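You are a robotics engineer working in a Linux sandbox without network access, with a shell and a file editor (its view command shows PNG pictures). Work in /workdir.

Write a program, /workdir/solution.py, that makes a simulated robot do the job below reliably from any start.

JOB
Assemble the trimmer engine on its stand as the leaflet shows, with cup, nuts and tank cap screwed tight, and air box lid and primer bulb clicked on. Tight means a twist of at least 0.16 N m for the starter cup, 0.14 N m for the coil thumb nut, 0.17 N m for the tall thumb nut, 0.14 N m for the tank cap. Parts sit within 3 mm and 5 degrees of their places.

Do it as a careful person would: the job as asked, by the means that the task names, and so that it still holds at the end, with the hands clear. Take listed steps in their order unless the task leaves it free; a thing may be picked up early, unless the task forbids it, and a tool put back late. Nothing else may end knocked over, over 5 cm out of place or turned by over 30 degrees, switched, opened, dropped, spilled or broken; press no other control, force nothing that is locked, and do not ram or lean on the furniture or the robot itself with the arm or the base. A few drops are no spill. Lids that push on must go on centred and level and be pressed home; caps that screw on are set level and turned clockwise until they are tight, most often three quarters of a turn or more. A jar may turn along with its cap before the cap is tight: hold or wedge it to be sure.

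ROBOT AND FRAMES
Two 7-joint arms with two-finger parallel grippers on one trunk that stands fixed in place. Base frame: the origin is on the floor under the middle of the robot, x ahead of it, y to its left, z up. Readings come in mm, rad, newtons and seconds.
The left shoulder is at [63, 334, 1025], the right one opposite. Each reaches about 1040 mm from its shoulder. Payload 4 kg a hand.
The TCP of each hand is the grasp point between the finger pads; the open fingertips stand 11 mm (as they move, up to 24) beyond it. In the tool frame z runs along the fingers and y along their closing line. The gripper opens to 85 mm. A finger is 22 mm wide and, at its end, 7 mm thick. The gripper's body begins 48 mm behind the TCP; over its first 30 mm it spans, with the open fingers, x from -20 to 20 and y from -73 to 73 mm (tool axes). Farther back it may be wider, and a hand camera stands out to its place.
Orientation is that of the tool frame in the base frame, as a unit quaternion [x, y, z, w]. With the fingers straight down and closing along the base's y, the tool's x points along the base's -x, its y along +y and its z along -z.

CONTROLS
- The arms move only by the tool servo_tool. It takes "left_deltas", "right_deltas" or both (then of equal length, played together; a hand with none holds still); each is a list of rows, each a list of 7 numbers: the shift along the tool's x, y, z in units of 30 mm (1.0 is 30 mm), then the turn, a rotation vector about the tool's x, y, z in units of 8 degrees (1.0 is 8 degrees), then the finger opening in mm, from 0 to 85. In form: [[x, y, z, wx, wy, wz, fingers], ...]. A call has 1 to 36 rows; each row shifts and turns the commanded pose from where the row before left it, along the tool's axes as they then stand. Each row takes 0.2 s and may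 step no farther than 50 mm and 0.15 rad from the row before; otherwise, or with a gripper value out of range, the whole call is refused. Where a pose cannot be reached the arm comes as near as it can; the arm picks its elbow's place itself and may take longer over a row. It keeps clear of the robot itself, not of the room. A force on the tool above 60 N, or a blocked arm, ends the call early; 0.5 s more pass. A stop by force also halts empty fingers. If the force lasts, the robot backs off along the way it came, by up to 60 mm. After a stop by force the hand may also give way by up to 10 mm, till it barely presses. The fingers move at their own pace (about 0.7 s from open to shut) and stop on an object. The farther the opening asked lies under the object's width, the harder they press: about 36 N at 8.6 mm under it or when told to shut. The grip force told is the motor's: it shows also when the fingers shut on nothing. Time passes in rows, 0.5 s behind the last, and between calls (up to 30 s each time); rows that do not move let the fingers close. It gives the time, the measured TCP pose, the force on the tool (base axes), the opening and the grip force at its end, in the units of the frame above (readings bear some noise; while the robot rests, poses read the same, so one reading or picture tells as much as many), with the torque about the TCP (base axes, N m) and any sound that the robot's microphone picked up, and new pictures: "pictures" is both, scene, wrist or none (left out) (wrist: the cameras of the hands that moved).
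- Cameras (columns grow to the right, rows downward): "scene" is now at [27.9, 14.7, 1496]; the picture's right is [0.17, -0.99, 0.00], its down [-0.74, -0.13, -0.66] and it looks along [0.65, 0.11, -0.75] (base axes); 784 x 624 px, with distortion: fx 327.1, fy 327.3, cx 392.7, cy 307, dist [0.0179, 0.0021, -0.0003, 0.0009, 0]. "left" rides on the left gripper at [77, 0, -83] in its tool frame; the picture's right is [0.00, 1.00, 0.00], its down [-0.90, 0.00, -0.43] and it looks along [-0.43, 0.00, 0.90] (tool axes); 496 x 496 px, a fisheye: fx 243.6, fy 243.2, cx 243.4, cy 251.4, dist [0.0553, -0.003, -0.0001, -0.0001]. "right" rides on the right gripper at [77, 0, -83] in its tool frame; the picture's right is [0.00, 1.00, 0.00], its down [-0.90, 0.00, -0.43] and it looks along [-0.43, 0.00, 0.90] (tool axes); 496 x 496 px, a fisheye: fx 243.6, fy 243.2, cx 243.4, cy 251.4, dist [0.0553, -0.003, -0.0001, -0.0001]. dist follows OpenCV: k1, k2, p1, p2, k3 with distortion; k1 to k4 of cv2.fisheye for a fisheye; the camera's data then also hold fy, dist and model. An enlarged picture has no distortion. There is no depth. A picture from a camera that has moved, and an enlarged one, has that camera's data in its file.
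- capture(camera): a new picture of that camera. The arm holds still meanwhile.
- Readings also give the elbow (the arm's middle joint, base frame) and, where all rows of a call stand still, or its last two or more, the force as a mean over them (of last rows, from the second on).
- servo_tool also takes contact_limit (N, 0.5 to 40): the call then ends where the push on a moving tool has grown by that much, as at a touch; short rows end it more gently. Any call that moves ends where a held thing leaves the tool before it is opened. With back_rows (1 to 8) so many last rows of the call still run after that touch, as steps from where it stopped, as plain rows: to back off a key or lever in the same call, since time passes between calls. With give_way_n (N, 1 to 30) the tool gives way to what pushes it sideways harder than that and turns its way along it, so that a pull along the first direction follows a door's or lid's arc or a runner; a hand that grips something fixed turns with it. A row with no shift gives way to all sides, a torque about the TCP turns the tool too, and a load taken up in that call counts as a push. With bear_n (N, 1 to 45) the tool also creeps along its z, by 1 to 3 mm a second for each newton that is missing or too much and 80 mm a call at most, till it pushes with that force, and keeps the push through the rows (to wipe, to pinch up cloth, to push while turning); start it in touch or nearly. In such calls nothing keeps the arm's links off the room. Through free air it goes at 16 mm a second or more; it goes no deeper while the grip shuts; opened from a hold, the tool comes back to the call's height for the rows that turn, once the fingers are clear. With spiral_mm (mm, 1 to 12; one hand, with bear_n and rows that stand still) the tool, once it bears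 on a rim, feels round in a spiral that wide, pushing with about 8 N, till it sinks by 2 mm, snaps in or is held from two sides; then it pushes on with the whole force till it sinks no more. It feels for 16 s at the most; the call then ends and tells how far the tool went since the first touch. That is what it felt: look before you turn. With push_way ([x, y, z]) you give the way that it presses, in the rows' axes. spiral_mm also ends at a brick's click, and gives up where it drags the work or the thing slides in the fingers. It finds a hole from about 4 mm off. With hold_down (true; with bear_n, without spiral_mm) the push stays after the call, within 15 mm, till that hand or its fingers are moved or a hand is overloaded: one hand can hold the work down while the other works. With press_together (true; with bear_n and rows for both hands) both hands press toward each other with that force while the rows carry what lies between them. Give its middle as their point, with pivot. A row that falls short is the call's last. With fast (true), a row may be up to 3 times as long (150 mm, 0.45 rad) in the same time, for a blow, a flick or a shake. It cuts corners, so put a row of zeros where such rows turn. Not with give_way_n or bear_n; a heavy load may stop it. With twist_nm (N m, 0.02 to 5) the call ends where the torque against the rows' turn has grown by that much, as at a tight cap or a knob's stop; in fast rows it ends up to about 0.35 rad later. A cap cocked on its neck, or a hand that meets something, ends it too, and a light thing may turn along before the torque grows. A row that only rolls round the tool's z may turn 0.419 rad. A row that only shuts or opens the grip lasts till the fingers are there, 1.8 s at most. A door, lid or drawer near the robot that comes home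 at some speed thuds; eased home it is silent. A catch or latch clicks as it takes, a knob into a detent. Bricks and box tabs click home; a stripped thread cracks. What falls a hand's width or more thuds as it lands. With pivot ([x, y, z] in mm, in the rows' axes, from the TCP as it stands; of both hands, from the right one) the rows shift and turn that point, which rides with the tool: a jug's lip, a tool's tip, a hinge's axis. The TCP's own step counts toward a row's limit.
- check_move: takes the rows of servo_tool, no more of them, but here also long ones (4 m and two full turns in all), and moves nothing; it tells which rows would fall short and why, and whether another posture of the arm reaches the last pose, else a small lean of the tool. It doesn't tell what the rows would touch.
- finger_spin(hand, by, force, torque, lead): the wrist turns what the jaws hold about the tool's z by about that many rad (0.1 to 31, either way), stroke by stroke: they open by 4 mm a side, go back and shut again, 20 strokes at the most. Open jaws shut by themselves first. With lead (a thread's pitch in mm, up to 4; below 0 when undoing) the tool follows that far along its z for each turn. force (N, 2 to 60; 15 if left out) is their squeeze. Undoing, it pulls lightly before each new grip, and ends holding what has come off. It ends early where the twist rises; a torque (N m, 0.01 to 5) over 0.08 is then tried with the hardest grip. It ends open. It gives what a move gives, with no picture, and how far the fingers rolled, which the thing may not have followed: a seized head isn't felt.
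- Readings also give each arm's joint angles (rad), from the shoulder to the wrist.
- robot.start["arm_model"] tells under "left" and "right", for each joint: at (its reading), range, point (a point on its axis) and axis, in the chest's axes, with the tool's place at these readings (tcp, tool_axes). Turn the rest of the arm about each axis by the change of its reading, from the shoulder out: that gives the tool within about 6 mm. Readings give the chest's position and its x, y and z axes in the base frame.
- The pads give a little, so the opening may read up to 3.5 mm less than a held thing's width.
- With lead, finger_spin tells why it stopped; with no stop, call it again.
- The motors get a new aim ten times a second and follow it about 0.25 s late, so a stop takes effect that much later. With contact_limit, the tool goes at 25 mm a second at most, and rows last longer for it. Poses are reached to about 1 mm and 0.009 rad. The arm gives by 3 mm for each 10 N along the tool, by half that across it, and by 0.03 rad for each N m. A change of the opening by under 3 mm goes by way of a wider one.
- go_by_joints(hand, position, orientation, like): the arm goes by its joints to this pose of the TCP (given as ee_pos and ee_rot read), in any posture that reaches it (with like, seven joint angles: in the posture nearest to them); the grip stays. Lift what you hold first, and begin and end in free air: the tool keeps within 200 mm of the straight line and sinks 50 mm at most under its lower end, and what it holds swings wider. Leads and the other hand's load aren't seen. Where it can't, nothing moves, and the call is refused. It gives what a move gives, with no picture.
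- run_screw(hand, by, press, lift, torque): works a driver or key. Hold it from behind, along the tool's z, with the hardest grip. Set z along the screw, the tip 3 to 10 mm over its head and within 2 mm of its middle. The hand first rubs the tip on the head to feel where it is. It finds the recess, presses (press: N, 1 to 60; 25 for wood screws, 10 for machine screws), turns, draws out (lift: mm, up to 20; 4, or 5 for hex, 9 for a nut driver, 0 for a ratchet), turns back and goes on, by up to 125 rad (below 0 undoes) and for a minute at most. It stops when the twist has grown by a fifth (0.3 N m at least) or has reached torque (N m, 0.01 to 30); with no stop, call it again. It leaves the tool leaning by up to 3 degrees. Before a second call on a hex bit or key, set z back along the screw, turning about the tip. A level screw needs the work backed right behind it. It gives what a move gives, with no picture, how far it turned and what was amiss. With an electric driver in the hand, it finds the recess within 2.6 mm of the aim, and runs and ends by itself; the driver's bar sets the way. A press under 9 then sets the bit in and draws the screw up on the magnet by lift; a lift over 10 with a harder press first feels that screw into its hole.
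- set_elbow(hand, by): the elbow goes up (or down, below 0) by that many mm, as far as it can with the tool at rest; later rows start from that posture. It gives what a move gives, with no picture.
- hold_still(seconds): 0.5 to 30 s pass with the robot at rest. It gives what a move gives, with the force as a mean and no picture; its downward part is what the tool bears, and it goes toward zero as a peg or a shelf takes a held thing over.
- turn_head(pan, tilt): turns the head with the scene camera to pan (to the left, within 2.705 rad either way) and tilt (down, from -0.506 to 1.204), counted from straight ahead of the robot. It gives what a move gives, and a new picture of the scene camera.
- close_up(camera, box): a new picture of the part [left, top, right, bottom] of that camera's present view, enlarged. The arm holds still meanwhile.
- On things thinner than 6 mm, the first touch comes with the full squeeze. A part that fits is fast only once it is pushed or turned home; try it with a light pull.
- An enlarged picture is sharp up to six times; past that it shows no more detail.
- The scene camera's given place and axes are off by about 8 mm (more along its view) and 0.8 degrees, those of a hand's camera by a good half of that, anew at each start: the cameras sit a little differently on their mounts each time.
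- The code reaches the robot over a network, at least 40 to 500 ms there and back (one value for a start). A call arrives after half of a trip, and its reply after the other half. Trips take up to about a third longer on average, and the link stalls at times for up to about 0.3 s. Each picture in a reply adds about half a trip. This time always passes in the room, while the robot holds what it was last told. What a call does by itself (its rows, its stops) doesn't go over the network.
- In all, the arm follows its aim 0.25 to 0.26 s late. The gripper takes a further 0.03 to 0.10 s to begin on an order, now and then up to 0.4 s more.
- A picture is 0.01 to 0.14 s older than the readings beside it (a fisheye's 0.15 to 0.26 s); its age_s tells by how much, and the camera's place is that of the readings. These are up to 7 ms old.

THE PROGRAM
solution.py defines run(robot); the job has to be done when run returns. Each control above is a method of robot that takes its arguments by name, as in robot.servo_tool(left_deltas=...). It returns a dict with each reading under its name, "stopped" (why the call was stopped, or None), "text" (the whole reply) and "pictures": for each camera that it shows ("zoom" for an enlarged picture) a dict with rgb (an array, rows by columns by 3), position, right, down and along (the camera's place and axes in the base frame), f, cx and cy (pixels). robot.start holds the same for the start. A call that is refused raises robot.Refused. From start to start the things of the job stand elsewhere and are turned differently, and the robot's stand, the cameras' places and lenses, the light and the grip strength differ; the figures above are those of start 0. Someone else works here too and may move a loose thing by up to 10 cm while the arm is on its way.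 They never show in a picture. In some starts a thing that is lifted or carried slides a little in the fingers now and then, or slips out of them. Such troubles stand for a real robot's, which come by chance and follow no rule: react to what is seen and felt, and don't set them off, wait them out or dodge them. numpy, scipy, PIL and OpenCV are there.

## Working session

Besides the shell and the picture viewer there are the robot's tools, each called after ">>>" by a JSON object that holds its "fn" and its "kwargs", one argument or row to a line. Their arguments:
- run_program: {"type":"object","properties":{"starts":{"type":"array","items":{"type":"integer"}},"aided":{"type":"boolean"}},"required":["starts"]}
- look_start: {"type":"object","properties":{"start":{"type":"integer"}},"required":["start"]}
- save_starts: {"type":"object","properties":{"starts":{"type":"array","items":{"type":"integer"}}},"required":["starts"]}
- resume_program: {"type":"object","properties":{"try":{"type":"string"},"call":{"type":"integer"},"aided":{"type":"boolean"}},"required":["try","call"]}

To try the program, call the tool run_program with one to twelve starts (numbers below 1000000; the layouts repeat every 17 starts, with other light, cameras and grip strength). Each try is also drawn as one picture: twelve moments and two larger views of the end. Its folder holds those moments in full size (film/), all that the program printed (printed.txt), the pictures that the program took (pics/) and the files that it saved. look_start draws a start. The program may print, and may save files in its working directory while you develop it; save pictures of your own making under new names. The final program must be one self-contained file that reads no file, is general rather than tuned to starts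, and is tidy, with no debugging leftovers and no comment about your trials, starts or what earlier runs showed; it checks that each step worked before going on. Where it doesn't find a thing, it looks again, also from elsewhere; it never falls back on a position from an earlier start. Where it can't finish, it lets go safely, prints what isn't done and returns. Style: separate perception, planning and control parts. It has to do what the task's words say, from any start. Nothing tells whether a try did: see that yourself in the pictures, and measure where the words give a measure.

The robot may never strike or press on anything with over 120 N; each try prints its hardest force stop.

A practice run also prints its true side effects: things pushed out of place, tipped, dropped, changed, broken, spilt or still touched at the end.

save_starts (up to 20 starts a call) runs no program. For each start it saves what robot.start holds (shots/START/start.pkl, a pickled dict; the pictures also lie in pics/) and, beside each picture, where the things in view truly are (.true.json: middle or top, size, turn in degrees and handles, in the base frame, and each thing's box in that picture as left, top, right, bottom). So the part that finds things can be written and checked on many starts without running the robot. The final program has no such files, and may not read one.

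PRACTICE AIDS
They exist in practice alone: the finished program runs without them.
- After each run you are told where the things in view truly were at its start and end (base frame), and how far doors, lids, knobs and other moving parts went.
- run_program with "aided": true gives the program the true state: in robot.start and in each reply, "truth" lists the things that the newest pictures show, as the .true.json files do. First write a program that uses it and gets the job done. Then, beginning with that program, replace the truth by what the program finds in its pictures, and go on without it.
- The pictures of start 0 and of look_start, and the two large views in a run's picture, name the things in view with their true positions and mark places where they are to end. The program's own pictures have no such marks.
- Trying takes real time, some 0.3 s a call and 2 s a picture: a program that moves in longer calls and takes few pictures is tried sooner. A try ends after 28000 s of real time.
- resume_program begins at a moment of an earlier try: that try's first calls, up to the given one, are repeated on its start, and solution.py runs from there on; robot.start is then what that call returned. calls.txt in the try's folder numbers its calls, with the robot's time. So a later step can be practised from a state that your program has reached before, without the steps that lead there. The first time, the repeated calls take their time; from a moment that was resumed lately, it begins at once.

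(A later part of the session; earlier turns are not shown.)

```bash
cd /workdir/dev; cat src/a_geometry.py src/b_models.py
```

```text
import math
from contextlib import suppress
from dataclasses import dataclass
from functools import cached_property, lru_cache
from itertools import product
from operator import itemgetter

import cv2
import numpy as np
from scipy.spatial import ConvexHull
from scipy.spatial.transform import Rotation

# ======================================================================
# Geometry: poses are 4x4 matrices, lengths are in mm, angles in degrees
# ======================================================================

UP = np.array([0.0, 0.0, 1.0])
first = itemgetter(0)


def frame(position=(0, 0, 0), rotation=None):
    pose = np.eye(4)
    pose[:3, 3] = position
    if rotation is not None:
        pose[:3, :3] = rotation
    return pose


def shift(x=0.0, y=0.0, z=0.0):
    return frame((x, y, z))


def turn(axis, degrees):
    return frame(rotation=Rotation.from_euler(axis, degrees, degrees=True).as_matrix())


def twist(six):
    """Pose from a shift and a rotation vector in degrees."""
    return frame(six[:3], Rotation.from_rotvec(np.radians(six[3:])).as_matrix())


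def untwist(pose):
    return np.r_[pose[:3, 3], np.degrees(Rotation.from_matrix(pose[:3, :3]).as_rotvec())]


def inverse(pose):
    return frame(-pose[:3, :3].T @ pose[:3, 3], pose[:3, :3].T)


def apply(pose, points):
    return np.asarray(points, float) @ pose[:3, :3].T + pose[:3, 3]


def unit(vectors):
    return vectors / np.maximum(np.linalg.norm(vectors, axis=-1, keepdims=True), 1e-9)


def wrap(degrees, period=360.0):
    return (degrees + period / 2) % period - period / 2


def heading(pose):
    return math.degrees(math.atan2(pose[1, 0], pose[0, 0]))


def lean(pose):
    """Angle between a pose's z axis and the vertical."""
    return math.degrees(math.acos(np.clip(pose[2, 2], -1, 1)))


def flat(x, y, z, yaw=0.0):
    return shift(x, y, z) @ turn('z', yaw)


def box_distance(a, b):
    """Signed distance from a box, given how far beyond its faces a point lies along two axes."""
    return np.sqrt(np.maximum(a, 0) ** 2 + np.maximum(b, 0) ** 2) + np.minimum(np.maximum(a, b), 0)


class Slab:
    """An upright box with rounded corners; a cylinder when the corners take it all.

    `edges` names the outlines that show in pictures: t(op), b(ottom) and the s(ides).
    `soft` is the radius of the bottom and the top edge. A `hole` is cut out of its shape.
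    """

    def __init__(self, length, width, corner, bottom, top, at=(0, 0), soft=(0.0, 0.0),
                 edges='tbs', hole=False, pose=None):
        self.core = np.array([length / 2 - corner, width / 2 - corner])
        self.corner, self.bottom, self.top = corner, bottom, top
        self.soft, self.edges, self.hole = soft, edges, hole
        self.pose = shift(*at) @ (np.eye(4) if pose is None else pose)
        self.back = inverse(self.pose)

    def outline(self, z, spacing):
        """Points and outward normals round the slab at a height."""
        least = 5 if not self.core.any() else 1 if self.corner > 1.6 else 0
        per_corner = int(np.clip(round(self.corner * math.pi / 2 / spacing), least, 14))
        centres, angles = [], []
        signs = np.array([(1, 1), (-1, 1), (-1, -1), (1, -1), (1, 1)])
        for k in range(4):
            count = min(round(2 * self.core[k % 2] / spacing), 24)
            share = np.r_[np.zeros(per_corner), (np.arange(count) + 0.5) / max(count, 1)][:, None]
            centres.append((signs[k] * (1 - share) + signs[k + 1] * share) * self.core)
            angles.append(k + np.r_[(np.arange(per_corner) + 0.5) / max(per_corner, 1), np.ones(count)])
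        angles = np.concatenate(angles) * math.pi / 2
        normals = np.c_[np.cos(angles), np.sin(angles), np.zeros(len(angles))]
        points = np.c_[np.vstack(centres), np.full(len(angles), z)] + self.corner * normals
        return apply(self.pose, points), normals @ self.pose[:3, :3].T

    def flanks(self, eye, spacing):
        """Points and tangents of the two lines where the side turns away from an eye."""
        eye = apply(self.back, eye)
        low, high = self.bottom + self.soft[0], self.top - self.soft[1]
        count = int(np.clip(round((high - low) / spacing), 1, 10))
        z = low + (high - low) * (np.arange(count) + 0.5) / count
        points, tangents = [], []
        for side in (1, -1):
            centre = np.zeros(2)
            for _ in range(3):
                way = eye[:2] - centre
                cosine = self.corner / max(math.hypot(*way), 1e-6)
                angle = math.atan2(way[1], way[0]) + side * math.acos(min(cosine, 1))
                normal = np.array([math.cos(angle), math.sin(angle)])
                centre = np.sign(normal) * self.core
            points.append(np.c_[np.tile(centre + self.corner * normal, (count, 1)), z])
            tangents.append(np.tile(UP * (cosine < 0.8), (count, 1)))
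        return apply(self.pose, np.vstack(points)), np.vstack(tangents) @ self.pose[:3, :3].T


def rod(diameter, bottom, top, **options):
    return Slab(diameter, diameter, diameter / 2, bottom, top, **options)


def bore(diameter, bottom, top, **options):
    return rod(diameter, bottom, top, **{'edges': 'tb', 'hole': True, **options})


def mark(length, width, corner, z, **options):
    """A flat marking on a level face."""
    return Slab(length, width, corner, z - 0.1, z + 0.1, edges='t', **options)


class Shape:
    """A solid made of slabs, with the edges by which it is seen."""

    def __init__(self, *slabs, spacing=2.5):
        self.slabs, self.spacing = slabs, spacing
        self.solids = [s for s in slabs if not s.hole]
        self.hollow = np.array([s.hole for s in slabs])
        self.backs = np.array([s.back[:3] for s in slabs]).transpose(1, 2, 0)
        self.measures = np.array([(*s.core, s.corner, s.bottom, s.top, *s.soft) for s in slabs]).T
        rims = [np.zeros((0, 11))]
        for slab in slabs:
            for name, z, soft, way in (('b', slab.bottom, slab.soft[0], -1), ('t', slab.top, slab.soft[1], 1)):
                if name in slab.edges:
                    points, normals = slab.outline(z, spacing)
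                    axes = np.tile(way * slab.pose[:3, 2], (len(points), 1))
                    free = self._free(slab, points - 0.3 * soft * (normals + axes))
                    rims.append(np.c_[points, normals, axes, np.full(len(points), soft), free])
        self.rims = np.vstack(rims)
        self.hulls = [np.vstack([s.outline(z, 6.0)[0] for z in (s.bottom, s.top)]) for s in self.solids]
        self.skin = np.vstack(self.hulls)
        low, high = self.skin.min(axis=0), self.skin.max(axis=0)
        self.middle, self.height = (low + high) / 2, high[2]
        self.size = float(np.linalg.norm(self.skin - self.middle, axis=1).max())

    @cached_property
    def cloud(self):
        """Points all over the sides and the underside."""
        points = []
        for slab in self.solids:
            spacing = 3.0 + 0.03 * max(slab.core.max(), slab.corner)
            layers = np.linspace(slab.bottom, slab.top, int((slab.top - slab.bottom) / 14) + 2)
            points += [slab.outline(z, spacing)[0] for z in layers]
            rim = points[-len(layers)]
            rings = int((slab.core.min() + slab.corner) / 7)
            points += [(rim + (rim.mean(axis=0) - rim) * k / rings)[::k] for k in range(1, rings + 1)]
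        return np.vstack(points)

    @cached_property
    def centre_of_mass(self):
        low, high = self.skin.min(axis=0), self.skin.max(axis=0)
        grid = low + (high - low) * (np.indices((20, 20, 20)).reshape(3, -1).T + 0.5) / 20
        return grid[self.distance(grid) < 0].mean(axis=0)

    def resting_sides(self):
        """The outward normals of the sides on which the shape may come to rest, the steadiest first."""
        faces = ConvexHull(self.skin - self.centre_of_mass).equations
        normals, heights = faces[:, :3], -faces[:, 3]
        overhang = np.array([(normals @ under - heights).max() for under in normals * heights[:, None]])
        return normals[[k for k in np.lexsort((heights, overhang.round(2))) if overhang[k] < 0.03 * self.size]]

    def _free(self, slab, points):
        """Which of a slab's edge points are not merged into other slabs."""
        others = [s is not slab and s.hole == slab.hole and s.top - s.bottom > 0.3 for s in self.slabs]
        return np.all(self._distances(points)[:, others] > 0.05, axis=1)

    def _distances(self, points):
        """Signed distances of points (rows) from the slabs (columns)."""
        length, width, corner, bottom, top, soft_bottom, soft_top = self.measures
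        x, y, z = points @ self.backs[:, :3] + self.backs[:, 3:]
        x, y = np.abs(x) - length, np.abs(y) - width
        under, over = bottom + soft_bottom - z, z - top + soft_top
        soft, ends = np.where(under > over, soft_bottom, soft_top), np.maximum(under, over)
        return box_distance(box_distance(x, y) + soft - corner, ends) - soft

    def distance(self, points):
        """Signed distance of points from the surface."""
        each = self._distances(points)
        return np.maximum(each[:, ~self.hollow].min(axis=1), 0.25 - each[:, self.hollow].min(axis=1, initial=1e9))

    def contour(self, eye):
        """All edge points and tangents as seen from an eye, and which of them are real edges."""
        corners, out, axes, soft, free = np.split(self.rims, [3, 6, 9, 10], axis=1)
        ways = eye - corners + soft * (out + axes)
        sideways, endways = (ways * out).sum(axis=1), (ways * axes).sum(axis=1)
        grazing = sideways * endways < 0
        angle = np.where(grazing, np.arctan2(np.abs(sideways), np.abs(endways)), math.pi / 4)[:, None]
        points = [corners + soft * ((np.cos(angle) - 1) * out + (np.sin(angle) - 1) * axes)]
        tangents = [np.cross(axes, out)]
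        real = [(free[:, 0] > 0) & (grazing | (soft[:, 0] <= 1.0))]
        for slab in self.solids:
            if 's' in slab.edges:
                on, along = slab.flanks(eye, self.spacing)
                points.append(on)
                tangents.append(along)
                real.append(along.any(axis=1))
        return np.vstack(points), np.vstack(tangents), np.concatenate(real)

    def hides(self, points, eye, margin=-0.15):
        """Which points this shape hides from an eye; both are given in the shape's frame."""
        ways = unit(eye - points)
        nearest = ((self.middle - points) * ways).sum(axis=1)
        miss = np.linalg.norm(points + nearest[:, None] * ways - self.middle, axis=1)
        half = np.sqrt(np.maximum((self.size + abs(margin)) ** 2 - miss ** 2, 0))
        gone, end = np.maximum(nearest - half, 0.6), np.minimum(nearest + half, np.linalg.norm(eye - points, axis=1))
        hidden = np.zeros(len(points), bool)
        open_ = np.flatnonzero(gone < end)
        while len(open_):
            room = self.distance(points[open_] + gone[open_, None] * ways[open_]) - margin
            hidden[open_] = room < 0
            gone[open_] += np.maximum(room, np.minimum(0.6 + 0.1 * gone[open_], 3))
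            open_ = open_[(room >= 0) & (gone[open_] < end[open_])]
        return hidden


def on_floor(shape, pose, spot):
    """A shape's pose, shifted so that it rests on the level of a spot with its middle over it."""
    return frame(np.subtract(spot, (*apply(pose, shape.middle)[:2], apply(pose, shape.skin)[:, 2].min()))) @ pose


# ======================================================================
# What the leaflet and the kit say: shapes, grips and the order of assembly
# ======================================================================

def pair(make):
    return [make(1), make(-1)]


# The stand's frame: origin on the bench under the crankshaft, x toward the cylinder, z up.
PLATE = Slab(235, 320, 1.5, 0, 7.5, at=(47.5, 5), edges='t')
STAND = Shape(
    PLATE,
    *[rod(6.8, 0, 8.2, at=(47.5 + a * 107.2, 5 + b * 149.9), edges='t') for a in (1, -1) for b in (1, -1)],
    rod(90, 7, 55, edges=''),
    rod(112.7, 54, 60, soft=(0, 0.5), edges='t'),
    Slab(97.3, 94.6, 14, 54, 60, at=(48.65, 0), soft=(0, 0.5), edges='t'),
    Slab(20, 148, 10, 54, 60, edges=''),
    rod(37.9, 59, 60.6, edges='t'),
    *[rod(7.6, 59, 60.9, at=(a * 21.2, b * 30.8), edges='t') for a in (1, -1) for b in (1, -1)],
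    rod(19.2, 59, 62.7, edges='t'),
    rod(12, 59, 91.1, soft=(0, 1), edges='s'),
    rod(8, 90, 104.2, soft=(0, 1.2), edges=''),
    *pair(lambda s: rod(5, 59, 92.3, at=(62, s * 26), soft=(0, 1), edges='s')),
    *pair(lambda s: rod(12, 59, 108.7, at=(0, s * 64), soft=(0, 0.8), edges='s')),
    *pair(lambda s: rod(6, 108, 130.5, at=(0, s * 64), soft=(0, 1), edges='')),
    Slab(44, 60, 2, 7, 62, at=(120.5, 0), edges=''),
    Slab(60, 14, 5, 26, 42, at=(145, 0), edges=''),
    Slab(58, 46, 6, 7, 50, at=(66, 62), edges=''),
    Slab(35.3, 33.2, 3, 25, 50.6, at=(65.4, -70.5), soft=(2, 2), edges='t'),
    Slab(60.8, 48.8, 5, 7, 54.2, at=(66, -116), soft=(0, 0.5), edges='t'),
    Slab(55.1, 43.3, 3, 46.2, 54.3, at=(66, -116), hole=True, edges=''),
    Slab(60, 28, 1, 7, 12, at=(10, -116), edges=''),
    rod(23.4, 7, 46.3, at=(-4, -116), soft=(0, 0.6), edges='ts'),
    rod(7.7, 46, 53.3, at=(-4, -116), soft=(0, 1.5), edges='ts'),
    Slab(135.5, 26.4, 2, 7, 20, at=(20, 121.7), soft=(0, 0.8), edges='t'),
    Slab(24, 80, 2, 7, 18, at=(0, 75), edges=''),
    *pair(lambda s: rod(6, 19, 35.8, at=(20 + s * 54, 121.7), soft=(0, 1.2), edges='s')),
    spacing=4)

LEAFLET = Shape(Slab(302, 421, 0.5, -2, 0, pose=turn('y', -59.5) @ shift(151), edges='t'),
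                Slab(150, 421, 0.5, 0, 3, at=(75, 0), edges=''), spacing=10)

# Colours against that of the bench, as logarithms: lightness, red over green, green over blue.
METAL, WHITE, GREY, SLATE, BLACK = (0.05, -0.03, 0), (0.45, -0.02, 0), (-0.5, -0.02, -0.03), (-0.85, -0.05, -0.14), (-1.35, -0.03, -0.06)
BEIGE, CREAM, GOLD, BRASS = (-0.1, 0.02, 0.04), (0, 0.03, 0.19), (-0.42, 0.1, 0.6), (-0.32, 0.19, 0.79)
YELLOW, ORANGE, BLUE, TEAL = (-0.35, 0.2, 1.65), (-0.28, 0.36, 0.75), (-0.41, -0.62, -0.56), (-0.37, -0.72, -0.13)


@dataclass(frozen=True)
class Grip:
    """Where the pads take a part: the width there, the height of the fingertips' lowest corner
    and of the top of the gripped face, the hand's heading on the part (None: any), the point
    between the pads, how far that lies off their middle toward the camera's side, and the cost
    of using this grip rather than the best."""
    width: float
    low: float
    high: float
    heading: float = None
    at: tuple = (0.0, 0.0)
    aside: float = 0.0
    cost: float = 0.0


@dataclass(frozen=True, eq=False)
class Kind:
    """A sort of part. Its frame is at its foot, turned as on the stand.

    `period` is the turn after which it looks the same again (0: round); a `reversible` part is the same upside down.
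    """
    name: str
    shape: Shape
    colour: tuple
    period: float
    grips: tuple
    reversible: bool = False

    @cached_property
    def rests(self):
        """The likeliest poses in which the part may lie on a floor at z = 0, its middle over the origin."""
        sides, turns = [-UP], np.array([turn('z', yaw)[:3, :3] for yaw in range(0, 360, self.period or 5)])
        for side in self.shape.resting_sides():
            new = np.max(turns @ side @ np.transpose(sides)) < math.cos(math.radians(13))
            if new and not (self.reversible and side[2] > 0.9):
                sides.append(side)
        poses = [on_floor(self.shape, turn('y', math.degrees(math.acos(np.clip(-z, -1, 1))))
                          @ turn('z', -math.degrees(math.atan2(y, x))), (0, 0, 0)) for x, y, z in sides]
        return sorted(poses, key=lambda pose: apply(pose, self.shape.centre_of_mass)[2])[:6]

    def headings(self, rest):
        """Turns about the vertical that cover all looks of the part in a resting pose."""
        period = self.period if abs(rest[2, 2]) > 0.99 else 360
        return np.arange(0, period or 1, np.clip(300 / self.shape.size, 7.5, 15))


def thumb_nut(stem, shoulder, head, height, hole):
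    return Shape(rod(stem, 0, shoulder + 1, edges='bs'), rod(head, shoulder, height, soft=(0.5, 0.5)),
                 bore(hole, 0, height), spacing=1.5)


FLYWHEEL = Kind('flywheel', Shape(
    rod(87.6, 0, 11.3, soft=(0.5, 0.5)), rod(78, 1, 17, edges=''),
    rod(33.9, 1, 28.6, soft=(0, 0.5), edges='ts'), bore(13.2, 0, 28.6, edges='t')), METAL, 0, (Grip(34, 19, 28),))
CUP = Kind('starter cup', Shape(
    rod(35, 0, 16.3, soft=(0.5, 0.5)), bore(28.9, 5.7, 16.3, edges='t'), bore(9.9, 0, 5.6), spacing=1.5),
    GOLD, 0, (Grip(35, 3, 16),))
SPACER = Kind('coil spacer', Shape(
    rod(14, 0, 10, soft=(0.3, 0.3)), bore(5.7, 0, 10), spacing=1.2),
    WHITE, 0, (Grip(14, 1.5, 10, aside=-2), Grip(14, 1.5, 10, aside=5, cost=6)), reversible=True)
COIL = Kind('ignition coil', Shape(
    Slab(17.9, 69.4, 4, 0, 8.6, soft=(0.3, 0.3)),
    Slab(33, 21.6, 3, 0, 19.3, at=(5.1, 0), soft=(2, 2)), mark(29, 17.6, 1, 19.3, at=(5.1, 0)),
    *pair(lambda s: Slab(20, 8.4, 0.1, 0, 8.6, at=(-9, s * 16.5))),
    *pair(lambda s: bore(6.5, 0, 8.6, at=(0, s * 26))), spacing=2),
    SLATE, 360, (Grip(21.6, 10, 18, 0, (3, 0)), Grip(69.4, 1.5, 8.6, 0, aside=-3, cost=40)))
COIL_NUT = Kind('coil thumb nut', thumb_nut(12.6, 12.8, 19.3, 22, 6.3), BRASS, 0, (Grip(19.6, 12, 22, aside=-2),))
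BULB = Kind('primer bulb', Shape(
    rod(20.9, 0, 9, soft=(0.5, 0.5)), rod(19.8, 1, 20.1, soft=(0, 9.85), edges='ts'), spacing=1.5),
    TEAL, 0, (Grip(21, 1.5, 9),))
FILTER = Kind('air filter', Shape(
    Slab(54, 42, 3, 0, 17.9, soft=(0.6, 0.6)), mark(47.2, 35.2, 0.3, 17.9)),
    ORANGE, 180, (Grip(42, 9.5, 18, 0), Grip(54, 9.5, 18, 90, cost=6)))
LID = Kind('air box lid', Shape(
    Slab(67.6, 55.5, 9, 0, 20.2, soft=(0.5, 2.5)), *[mark(2.8, 33.8, 1, 20.2, at=(7 * k, 0)) for k in range(-3, 4)]),
    GREY, 180, (Grip(55.5, 6, 18, 0), Grip(67.6, 6, 18, 90, cost=6)))
MOUNT = Kind('tank mount', Shape(
    rod(20.9, 0, 7.5, soft=(0.5, 0.5)), rod(11.9, 1, 19.2, soft=(0, 1.5), edges='ts'), bore(6.8, 0, 19.2),
    spacing=1.5), BLACK, 0, (Grip(12, 8.5, 18), Grip(21, 1.5, 7.5, aside=-4, cost=40)))
TANK = Kind('fuel tank', Shape(
    Slab(81.3, 55.3, 10, 0, 51.1, soft=(3, 5.4)), rod(30.5, 50, 66, soft=(0, 0.8), edges='s'),
    bore(24.8, 46, 66, edges='t'), Slab(129.7, 22, 11, 0, 5.3, soft=(0.3, 0.3)),
    *pair(lambda s: bore(13.1, 0, 5.3, at=(s * 54, 0)))),
    CREAM, 180, (Grip(55.3, 22, 46, 0), Grip(31, 53, 66, cost=6)))
CAP = Kind('tank cap', Shape(rod(40.6, 0, 18.5, soft=(0.5, 2)), spacing=1.5), YELLOW, 0, (Grip(41, 4, 17),))
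COVER = Kind('fan cover', Shape(
    rod(105.7, 0, 52.9, soft=(0.3, 1.5)), Slab(93.7, 87.7, 12, 0, 52.9, at=(46.85, 0), soft=(0.3, 1.5)),
    rod(54.2, 52, 62.4, soft=(0, 0.8), edges='ts'), bore(44.1, 0, 62.4, edges='t'),
    Slab(17.9, 145.6, 8.95, 48.4, 52.9, soft=(0.3, 1)), *pair(lambda s: bore(7.2, 48.4, 52.9, at=(0, s * 64))),
    *[mark(3, 55.6, 1.4, 52.9, at=(59.8 + 8 * k, 0)) for k in range(4)], spacing=3.5),
    BLUE, 360, (Grip(54, 54, 62),))
STARTER = Kind('pull starter', Shape(
    rod(83.6, 0, 18.4, soft=(0.5, 4)), rod(49, 5, 31.7, soft=(0, 2), edges='s'), mark(45, 45, 22.5, 31.7),
    Slab(18.8, 146.6, 9.4, 0, 6, soft=(0.3, 0.3)), *pair(lambda s: bore(7.2, 0, 6, at=(0, s * 64))),
    rod(13.2, -24.2, 24.2, at=(-61.9, 0, 11.6), pose=turn('x', 90), soft=(0.6, 0.6)),
    rod(10.2, -58, -40, at=(0, 0, 11.6), pose=turn('y', 90), edges='s'), spacing=3),
    BEIGE, 360, (Grip(49, 20.5, 30),))
TALL_NUT = Kind('tall thumb nut', thumb_nut(13.4, 16.2, 23.6, 24.8, 6.5), BLACK, 0,
                (Grip(23.6, 9, 25, aside=-2), Grip(23.6, 13, 25, aside=-3, cost=6)))


@dataclass(frozen=True)
class Thread:
    """The pitch of a thread and the twist (N m) at which it is tight."""
    pitch: float
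    tight: float


@dataclass(frozen=True, eq=False)
class Step:
    """A part and its seat on the stand. It meets its pin `entry` above the seat, and slides down
    to `rest` above it; from there it is screwed on its `thread`, or pressed until it `clicks`."""
    kind: Kind
    seat: tuple
    entry: float
    rest: float = 0.0
    thread: Thread = None
    clicks: bool = False


STEPS = (
    Step(FLYWHEEL, (0, 0, 62.9), 41.5),
    Step(CUP, (0, 0, 92), 13, 4.2, Thread(1.25, 0.16)),
    *pair(lambda s: Step(SPACER, (62, s * 26, 60), 32.3)),
    Step(COIL, (62, 0, 70), 22.3),
    *pair(lambda s: Step(COIL_NUT, (62, s * 26, 78.2), 14, 4.8, Thread(0.8, 0.14))),
    Step(BULB, (-4, -116, 46), 7, 1, clicks=True),
    Step(FILTER, (66, -116, 46.2), 8),
    Step(LID, (66, -116, 49.2), 15, 1, clicks=True),
    *pair(lambda s: Step(MOUNT, (20 + s * 54, 121.7, 20), 15.8)),
    Step(TANK, (20, 121.7, 27.5), 11.7),
    Step(CAP, (20, 121.7, 79.3), 14.2, 6.7, Thread(3, 0.14)),
    Step(COVER, (0, 0, 60), 48),
    Step(STARTER, (0, 0, 113), 17.5),
    *pair(lambda s: Step(TALL_NUT, (0, s * 64, 119), 11.5, 6, Thread(1.0, 0.17))),
)


# The hand, in the tool's frame.
CAMERA_MOUNT = shift(77, 0, -83) @ turn('y', -25.5) @ turn('z', 90)
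WIDEST = 85.0
PAD_HALF_WIDTH = 11.0


def fingertip(gap):
    """How far the fingertips stand beyond the TCP: they swing forward as they close."""
    return math.sqrt(57.5 ** 2 - (gap / 2 - 5.6) ** 2) - 33.1


@lru_cache(maxsize=None)
def fingers_shape(gap):
    tip, half = fingertip(gap), gap / 2
    knuckle = 58 + gap / 5.5
    return Shape(
        *pair(lambda s: Slab(22, 7, 0.5, tip - 38, tip, at=(0, s * (half + 3.5)), edges='')),
        *pair(lambda s: Slab(20, 13, 0.5, tip - 40, tip - 16, at=(0, s * (half + 6.5)), edges='')),
        *pair(lambda s: Slab(28, 24, 2, tip - 56, tip - 36, at=(0, s * (half + 12)), edges='')),
        *pair(lambda s: Slab(38, 36, 2, tip - 70, tip - 50, at=(0, s * (half + 16)), edges='')),
        Slab(40, 2 * knuckle, 3, -80, min(tip - 62, -48), edges=''))


HAND_BODY = Shape(
    Slab(76, 130, 20, -150, -78, edges=''), rod(100, -330, -150, edges=''),
    Slab(50, 50, 5, -125, -72, at=(80, 0), edges=''), Slab(50, 100, 10, -200, -140, at=(60, 0), edges=''))
```

```bash
cd /workdir/dev; cat src/c_view.py src/d_finding.py
```

```text
# ======================================================================
# Perception: shapes are found in pictures by their colours and fitted by their edges
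# ======================================================================

class View:
    """A picture without distortion and the pose of its camera (x right, y down, z along)."""

    def __init__(self, picture, pose, screens=()):
        self.rgb, self.pose, self.screens = picture['rgb'], pose, list(screens)
        self.focal, self.centre = picture['f'], np.array([picture['cx'], picture['cy']])
        self.size = np.array(self.rgb.shape[1::-1])
        self.tone = cv2.GaussianBlur(np.sqrt(self.rgb.astype(np.float32) + 4) * 16, (0, 0), 0.9)
        self.smaller = {}

    @property
    def eye(self):
        return self.pose[:3, 3]

    def project(self, points, pose=None):
        local = apply(inverse(self.pose if pose is None else pose), points)
        return self.centre + self.focal * local[..., :2] / np.maximum(local[..., 2:], 1e-3)

    def rays(self, pixels):
        pixels = np.asarray(pixels, float)
        local = np.concatenate([(pixels - self.centre) / self.focal, np.ones_like(pixels[..., :1])], axis=-1)
        return local @ self.pose[:3, :3].T

    def on_level(self, pixels, z):
        """Where the rays of pixels meet a level plane."""
        rays = self.rays(pixels)
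        return self.eye + rays * (z - self.eye[2]) / rays[..., 2:]

    def scale(self, point):
        """Pixels for each mm at a point."""
        return self.focal / apply(inverse(self.pose), point)[2]

    def shows(self, pixels, border=3):
        return np.all((pixels > border) & (pixels < self.size - 1 - border), axis=-1)

    def normals(self, points, tangents):
        along = unit(self.project(points + 0.1 * tangents) - self.project(points))
        return np.c_[-along[:, 1], along[:, 0]]

    def edges_near(self, pixels, normals, reach, least=2.2):
        """For each pixel, the offset along its normal to the likeliest edge, and that edge's strength."""
        steps = np.arange(-math.ceil(reach) - 2, math.ceil(reach) + 2.1, 0.5)
        along = np.c_[normals[:, 1], -normals[:, 0]]
        profile = 0
        for aside in (-1.5, 0, 1.5):
            spots = ((pixels + aside * along)[:, None] + steps[:, None] * normals[:, None]).astype(np.float32)
            profile += cv2.remap(self.tone, spots[..., 0], spots[..., 1], cv2.INTER_CUBIC,
                                 borderMode=cv2.BORDER_REPLICATE) / 3
        slope = np.linalg.norm(profile[:, 2:] - profile[:, :-2], axis=-1) / math.sqrt(3)
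        before, here, after, steps = slope[:, :-2], slope[:, 1:-1], slope[:, 2:], steps[2:-2]
        merit = np.where((here >= before) & (here > after) & (here > least),
                         np.sqrt(here) * np.exp(-0.5 * (steps / (0.7 * reach)) ** 2), 0)
        best = np.arange(len(pixels)), merit.argmax(axis=1)
        bend = np.minimum(before[best] - 2 * here[best] + after[best], -1e-6)
        offset = steps[best[1]] + 0.25 * np.clip((before[best] - after[best]) / bend, -1, 1)
        return offset, np.where(merit[best] > 0, here[best], 0)

    def reduced(self, factor):
        factor = min(1.0, 2 ** (round(4 * math.log2(factor)) / 4))
        if factor not in self.smaller:
            rgb = cv2.resize(self.rgb, None, fx=factor, fy=factor, interpolation=cv2.INTER_AREA)
            cx, cy = (self.centre + 0.5) * factor - 0.5
            self.smaller[factor] = View({'rgb': rgb, 'f': self.focal * factor, 'cx': cx, 'cy': cy}, None, self.screens)
        self.smaller[factor].pose = self.pose
        return self.smaller[factor]

    @cached_property
    def edge_maps(self):
        """For eight directions, how surely an edge runs across that direction near each pixel."""
        dx, dy = (cv2.Sobel(self.tone, cv2.CV_32F, *order, scale=1 / 8) for order in ((1, 0), (0, 1)))
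        slopes = [np.linalg.norm(dx * math.cos(k * math.pi / 8) + dy * math.sin(k * math.pi / 8), axis=2)
                  for k in range(8)]
        clean = [np.maximum(slopes[k] - 1.2 * slopes[k - 4] - 1.0, 0) for k in range(8)]
        return np.array([slope / (slope + 6) for slope in clean], np.float32)

    def silhouette(self, things, grow=0, floor=0.0):
        """The pixels that shapes at their poses cover, with all that lies under `floor` raised to it."""
        mask = np.zeros(self.rgb.shape[:2], np.uint8)
        for shape, pose in things:
            for hull in shape.hulls:
                corners = self.project(np.maximum(apply(pose, hull), (-np.inf, -np.inf, floor)))
                cv2.fillConvexPoly(mask, cv2.convexHull(np.clip(corners, -5000, 5000).round().astype(np.int32)), 1)
        return cv2.dilate(mask, np.ones((2 * grow + 1, 2 * grow + 1))) > 0

    def unscreened(self, points, screens):
        """Which points no other thing hides."""
        seen = np.ones(len(points), bool)
        for shape, pose in screens:
            back = inverse(pose)
            seen[seen] = ~shape.hides(apply(back, points[seen]), apply(back, self.eye), margin=0.4)
        return seen

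    def edges_of(self, shape, pose, screens=(), inside=True):
        """A shape's edge points and tangents, in its own frame, that this picture should show."""
        eye = apply(inverse(pose), self.eye)
        points, tangents, seen = shape.contour(eye)
        placed = apply(pose, points)
        if inside:
            seen &= self.shows(self.project(placed))
        seen[seen] = ~shape.hides(points[seen], eye)
        seen[seen] = self.unscreened(placed[seen], [*self.screens, *screens])
        return points[seen], tangents[seen]


def fit_edges(views, shape, model, spreads, reaches, screens=()):
    """Adjusts numbers until a shape's edges lie on those of the pictures.

    `model(numbers, view)` gives the camera's and the shape's pose; `spreads` says how far each
    number may be from zero, and `reaches` how far (mm) edges are looked for, round by round.
    """
    spreads = np.asarray(spreads, float)
    numbers, free = np.zeros(len(spreads)), np.flatnonzero(spreads)
    given = [view.pose for view in views]
    for reach in reaches:
        rows, misses, weights, widths = [], [], [], []
        for view, camera in zip(views, given):
            view.pose, pose = model(numbers, camera)
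            points, tangents = view.edges_of(shape, pose, screens)
            if len(points) < 6:
                continue
            scale = view.scale(apply(pose, points.mean(axis=0)))
            pixels = view.project(apply(pose, points))
            normals = view.normals(apply(pose, points), tangents @ pose[:3, :3].T)
            width = max(2.0, reach * scale)
            offsets, strengths = view.edges_near(pixels, normals, width)
            moved = (model(numbers + 1e-3 * np.eye(len(numbers))[k], camera) for k in free)
            rows.append(np.stack([((view.project(apply(p, points), c) - pixels) * normals).sum(axis=1) / 1e-3
                                  for c, p in moved], axis=1))
            misses.append(offsets)
            weights.append(np.sqrt(np.minimum(strengths / 10, 1)) / max(1.0, 0.35 * scale))
            widths.append(np.full(len(points), 0.3 * width))
        if not rows:
            break
        rows, misses, weights, widths = np.vstack(rows), *map(np.concatenate, (misses, weights, widths))
        step = np.zeros(len(free))
        for _ in range(8):
            trust = weights / np.sqrt(1 + ((rows @ step - misses) / widths) ** 2)
            step = np.linalg.lstsq(np.vstack([rows * trust[:, None], np.diag(1 / spreads[free])]),
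                                   np.r_[misses * trust, -numbers[free] / spreads[free]], rcond=None)[0]
        numbers[free] += step
    for view, camera in zip(views, given):
        view.pose = camera
    return numbers


def fit_pose(views, shape, guess, spreads, reaches=(2.5, 1.5, 0.8, 0.5, 0.5), about=None, screens=()):
    """Fits a shape's pose; `spreads` are its six freedoms along and about the axes of `about`."""
    about = guess if about is None else about
    rest = inverse(about) @ guess
    numbers = fit_edges(views, shape, lambda six, camera: (camera, about @ twist(six) @ rest),
                        spreads, reaches, screens)
    return about @ twist(numbers) @ rest


def edge_agreement(view, shape, pose, screens=(), slack=0.45):
    """For each visible edge point of a shape, how well the picture has it in the right place (0 to 1)."""
    points, tangents = view.edges_of(shape, pose, screens)
    if len(points) == 0:
        return np.zeros(0)
    points, tangents = apply(pose, points), tangents @ pose[:3, :3].T
    slack = max(1.0, slack * view.scale(points.mean(axis=0)))
    offsets, strengths = view.edges_near(view.project(points), view.normals(points, tangents), 1.5 * slack)
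    return (np.abs(offsets) < slack) * np.minimum(strengths / 4, 1)


def edge_support(view, shape, pose, screens=(), slack=0.45):
    """The share of a shape's visible edges that the picture has in the right place."""
    agreement = edge_agreement(view, shape, pose, screens, slack)
    return float(agreement.mean()) if len(agreement) >= 12 else 0.0


def match_edges(view, shape, guesses, radius, keep=1):
    """Slides each guessed pose level by up to `radius`; gives the poses whose edges match best."""
    middle = apply(guesses[0], shape.middle)
    small = view.reduced((0.3 + 18 / shape.size) / view.scale(middle))
    span = int(radius * small.scale(middle)) + 1
    border = span + int(2 * shape.size * small.scale(middle))
    maps = np.pad(small.edge_maps, ((0, 0), (border, border), (border, border)), constant_values=0.1)
    results = []
    for guess in guesses:
        points, tangents = small.edges_of(shape, guess, inside=False)
        points, tangents = apply(guess, points), tangents @ guess[:3, :3].T
        normals = small.normals(points, tangents)
        bins = np.round(np.arctan2(normals[:, 1], normals[:, 0]) * 8 / math.pi).astype(int) % 8
        corners = np.round(small.project(points)).astype(int) + border - span
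        usable = np.all((corners >= 0) & (corners + 2 * span < maps.shape[:0:-1]), axis=1)
        if usable.sum() < 12:
            continue
        total = sum(maps[k, v:v + 2 * span + 1, u:u + 2 * span + 1]
                    for k, (u, v) in zip(bins[usable], corners[usable])) / usable.sum()
        _, best, _, place = cv2.minMaxLoc(total)
        centre = points.mean(axis=0)
        moved = small.on_level(small.project(centre) + place - span, centre[2])
        results.append((best, frame(moved - centre) @ guess))
    return [pose for _, pose in sorted(results, key=lambda result: -result[0])[:keep]]


def level_pose(pose):
    return flat(*pose[:3, 3], heading(pose))


def find_stand(view):
    """The stand's pose from a picture that shows its whole red plate, or None."""
    red, green, blue = cv2.split(view.rgb.astype(np.float32) + 8)
    mask = ((red > 1.6 * green) & (blue > 0.8 * green)).astype(np.uint8)
    count, labels, stats, _ = cv2.connectedComponentsWithStats(mask)
    if count < 2:
        return None
    rows, columns = np.nonzero(labels == 1 + stats[1:, cv2.CC_STAT_AREA].argmax())
    drop = 500.0
    spots = (view.on_level(np.c_[columns, rows], view.eye[2] - drop) - view.eye)[:, :2]
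    middle, sides, angle = cv2.minAreaRect(spots.astype(np.float32))
    scale = 2 * (PLATE.core + PLATE.corner).sum() / max(sum(sides), 1)
    plate = flat(*(view.eye + scale * np.r_[middle, -drop]), angle + 90 * (sides[0] > sides[1]))
    poses = [fit_pose([view], STAND, plate @ turn('z', half) @ inverse(PLATE.pose @ shift(z=PLATE.top)),
                      (10, 10, 20, 0, 0, 3), (8, 5, 3, 2, 1.5, 1)) for half in (0, 180)]
    best = max(poses, key=lambda pose: edge_support(view, STAND, pose))
    return best if edge_support(view, STAND, best) > 0.5 else None


def calibrate_hand(views, guess):
    """The error of a hand camera's mount, the stand's pose, and how well the pictures agree with both."""
    guess = match_edges(views[0], STAND, [shift(z=z) @ guess for z in range(-36, 37, 9)], 40)[0]

    def model(numbers, camera):
        return camera @ twist(numbers[:6]), guess @ flat(*numbers[6:])

    numbers = fit_edges(views, STAND, model, (5, 5, 7, 0.5, 0.5, 0.5, 10, 10, 20, 2), (8, 5, 3, 2, 1.2, 0.8, 0.5, 0.5))
    for view in views:
        view.pose, stand = model(numbers, view.pose)
    return twist(numbers[:6]), stand, min(edge_support(view, STAND, stand) for view in views)


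def calibrate_head(view, seen, stand):
    """The error of the scene camera's pose, from where it sees the stand and where that is."""
    rough = inverse(view.pose) @ stand @ inverse(seen) @ view.pose
    numbers = fit_edges([view], STAND, lambda six, camera: (camera @ rough @ twist(six), stand),
                        (8, 8, 12, 0.8, 0.8, 0.8), (3, 2, 1.2, 1, 1))
    return rough @ twist(numbers)


def find_leaflet(view, stand):
    """The pose of the board that carries the leaflet, or None."""
    poses = []
    for y in (-150, 0, 150):
        guesses = [stand @ flat(240, y, 0, yaw) for yaw in range(-24, 25, 3)]
        poses += [fit_pose([view], LEAFLET, pose, (20, 20, 0, 0, 0, 5), (15, 10, 6, 3, 2))
                  for pose in match_edges(view, LEAFLET, guesses, 130, keep=2)]
    best = max(poses, key=lambda pose: edge_support(view, LEAFLET, pose, slack=2.5), default=None)
    return best if best is not None and edge_support(view, LEAFLET, best, slack=2.5) > 0.5 else None


def likeness(shades, colour):
    spread = 0.08 + 0.2 * math.hypot(*colour[1:])
    return np.exp(-0.5 * (((shades - np.float32(colour)) / np.float32((0.3, spread, spread))) ** 2).sum(axis=-1))


class Search:
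    """Looks for parts on the bench in one view."""

    def __init__(self, view, level, fixtures):
        self.view, self.level = view, level
        logs = np.log(cv2.GaussianBlur(view.rgb.astype(np.float32), (0, 0), 0.8) + 12)
        bench = logs[~view.silhouette([*fixtures, *view.screens])]
        red, green, blue = cv2.split(logs - np.median(bench[::7], axis=0) if len(bench) else logs)
        self.shades = np.dstack([(red + green + blue) / 3, red - green, green - blue])
        self.scale = view.scale(view.on_level(view.size / 2, level))

    def spots(self, kind, count, known):
        """Merits and places of spots that have edges and a part's colour over about its size."""
        height, reach = self.level + 0.6 * kind.shape.height, kind.shape.size * self.scale
        free = ~self.view.silhouette([*known, *self.view.screens], grow=2, floor=height)
        near = np.ones((2 * int(3 * self.scale) + 1,) * 2)
        busy = cv2.dilate(free * np.clip(2.5 * self.view.edge_maps.max(axis=0) - 0.5, 0, 1), near)
        merit = likeness(self.shades, kind.colour) * busy * free
        for _ in range(2):
            merit = cv2.blur(merit, (2 * int(0.55 * reach) + 1,) * 2)
        for _ in range(count):
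            _, best, _, pixel = cv2.minMaxLoc(merit)
            if best < 0.06:
                break
            cv2.circle(merit, pixel, int(1.3 * reach), 0, -1)
            yield best, self.view.on_level(pixel, height)

    def quality(self, kind, pose, known):
        """How well the edges and the colour at a pose agree with a part, from 0 to 1."""
        inside = self.view.silhouette([(kind.shape, pose)])
        shown = self.view.shows(self.view.project(apply(pose, kind.shape.skin))).mean()
        if inside.sum() < 20:
            return 0.0
        colour = np.percentile(likeness(self.shades[inside], kind.colour), 75)
        return shown * edge_support(self.view, kind.shape, pose, known) * min(1.0, 2 * colour)

    def examine(self, kind, spot, known):
        """The quality and pose of the best fit of a part near a spot."""
        guesses = [flat(*spot[:2], self.level, yaw) @ shift(*-kind.shape.middle[:2])
                   for yaw in np.arange(0, kind.period or 1, 7.5)]
        poses = [fit_pose([self.view], kind.shape, guess, (4, 4, 0, 0, 0, 6 * bool(kind.period)),
                          (4, 2.5, 1.5, 1, 1), screens=known)
                 for guess in match_edges(self.view, kind.shape, guesses, 4 + 0.5 * kind.shape.size, keep=3)]
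        return max(((self.quality(kind, pose, known), pose) for pose in poses), key=first, default=(0.0, None))


def overlap(one, other):
    """Whether two shapes at their poses run into each other."""
    apart = np.linalg.norm(apply(one[1], one[0].middle) - apply(other[1], other[0].middle))
    if apart > one[0].size + other[0].size:
        return False
    return apart < min(one[0].size, other[0].size) or any(
        a.distance(apply(inverse(at) @ pose, b.skin * 0.8 + b.middle * 0.2)).min() < -1.0
        for (a, at), (b, pose) in ((one, other), (other, one)))


def best_first(fits):
    """The sure fits as they come, then the fair ones by their quality."""
    fair = []
    for fit in fits:
        if fit[0] > 0.7:
            yield fit
        elif fit[0] > 0.55:
            fair.append(fit)
    yield from sorted(fair, key=first, reverse=True)


def find_parts(views, kinds, level, known):
    """Poses on the bench for a list of kinds, with None for those that no view shows."""
    searches = [Search(view, level, known) for view in views]
    known, poses = list(known), [None] * len(kinds)
    for kind in sorted(dict.fromkeys(kinds), key=lambda kind: -kind.shape.size):
        wanted = [k for k, other in enumerate(kinds) if other is kind]
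        spots = [(*spot, search) for search in searches for spot in search.spots(kind, len(wanted) + 4, known)]
        for _, pose in best_first(search.examine(kind, spot, known)
                                  for _, spot, search in sorted(spots, key=first, reverse=True)):
            if not any(overlap((kind.shape, pose), thing) for thing in known):
                poses[wanted.pop(0)] = pose
                known.append((kind.shape, pose))
            if not wanted:
                break
    return poses


def fit_lying(views, kind, spot, floors, known, guesses=()):
    """The support and pose of the best fit near a spot, of a part that may lie on any side on any of the floors.

    Of the fits, the one that explains the most edges is taken; `guesses` are further poses to try.
    """
    shape, guesses, fits = kind.shape, list(guesses), []
    for rest, floor in product(kind.rests, floors):
        turned = [flat(*spot[:2], floor, yaw) @ rest for yaw in kind.headings(rest)]
        guesses += match_edges(views[0], shape, turned, 8 + 0.6 * shape.size, keep=2)
    for pose in guesses:
        for spreads, doubt in (((3, 3, 0.7, 0.2, 0.2, 8), 0.5), ((3, 3, 4, 8, 8, 8), 0.54))[:len(views)]:
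            pose = fit_pose(views, shape, pose, spreads, (4, 2.5, 1.5, 0.8, 0.6), frame(apply(pose, shape.middle)), known)
            agreement = np.concatenate([edge_agreement(view, shape, pose, known, 0.6) for view in views])
            if len(agreement) >= 12 * len(views):
                fits.append(((agreement - doubt).sum(), agreement.mean(), pose))
    return max(fits, key=first, default=(0.0, 0.0, None))[1:]


def likely_spots(views, kind, relief, known, fixtures):
    """Points where the views may show a part, however it lies and whatever it lies on; the likeliest first."""
    found = []
    for view in views:
        search = Search(view, relief.level, known)
        for _, spot in search.spots(kind, 5, [thing for thing in known if thing[0] not in fixtures]):
            spot = relief.meet(view.eye, spot, 0.4 * kind.shape.height)
            _, pose = fit_lying([view], kind, spot, relief.floors(spot, kind.shape.size), known)
            if pose is not None:
                found.append((search.quality(kind, pose, known), apply(pose, kind.shape.middle)))
    spots = []
    for quality, spot in sorted(found, key=first, reverse=True):
        if quality > 0.4 and all(np.linalg.norm(spot - other) > kind.shape.size for other in spots):
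            spots.append(spot)
    return spots


def still_there(views, kind, pose, others):
    """Whether any of the views shows a part within a few mm of a pose."""
    middle = apply(pose, kind.shape.middle)
    fits = ((view, fit_pose([view], kind.shape, pose, (2, 2, 0, 0, 0, 2), (2.5, 1.5, 1), frame(middle), others))
            for view in views if view.shows(view.project(middle)))
    return any(edge_support(view, kind.shape, fit, others) > 0.5 for view, fit in fits)


def height_on_pin(kind, pose, seat):
    """How far over its seat a part is, if it is centred, level and rightly turned there; else infinity."""
    offset = inverse(seat) @ pose
    turned = abs(wrap(heading(offset), kind.period)) if kind.period else 0.0
    return offset[2, 3] if math.hypot(*offset[:2, 3]) < 2.8 and lean(offset) < 5 and turned < 5 else math.inf
```

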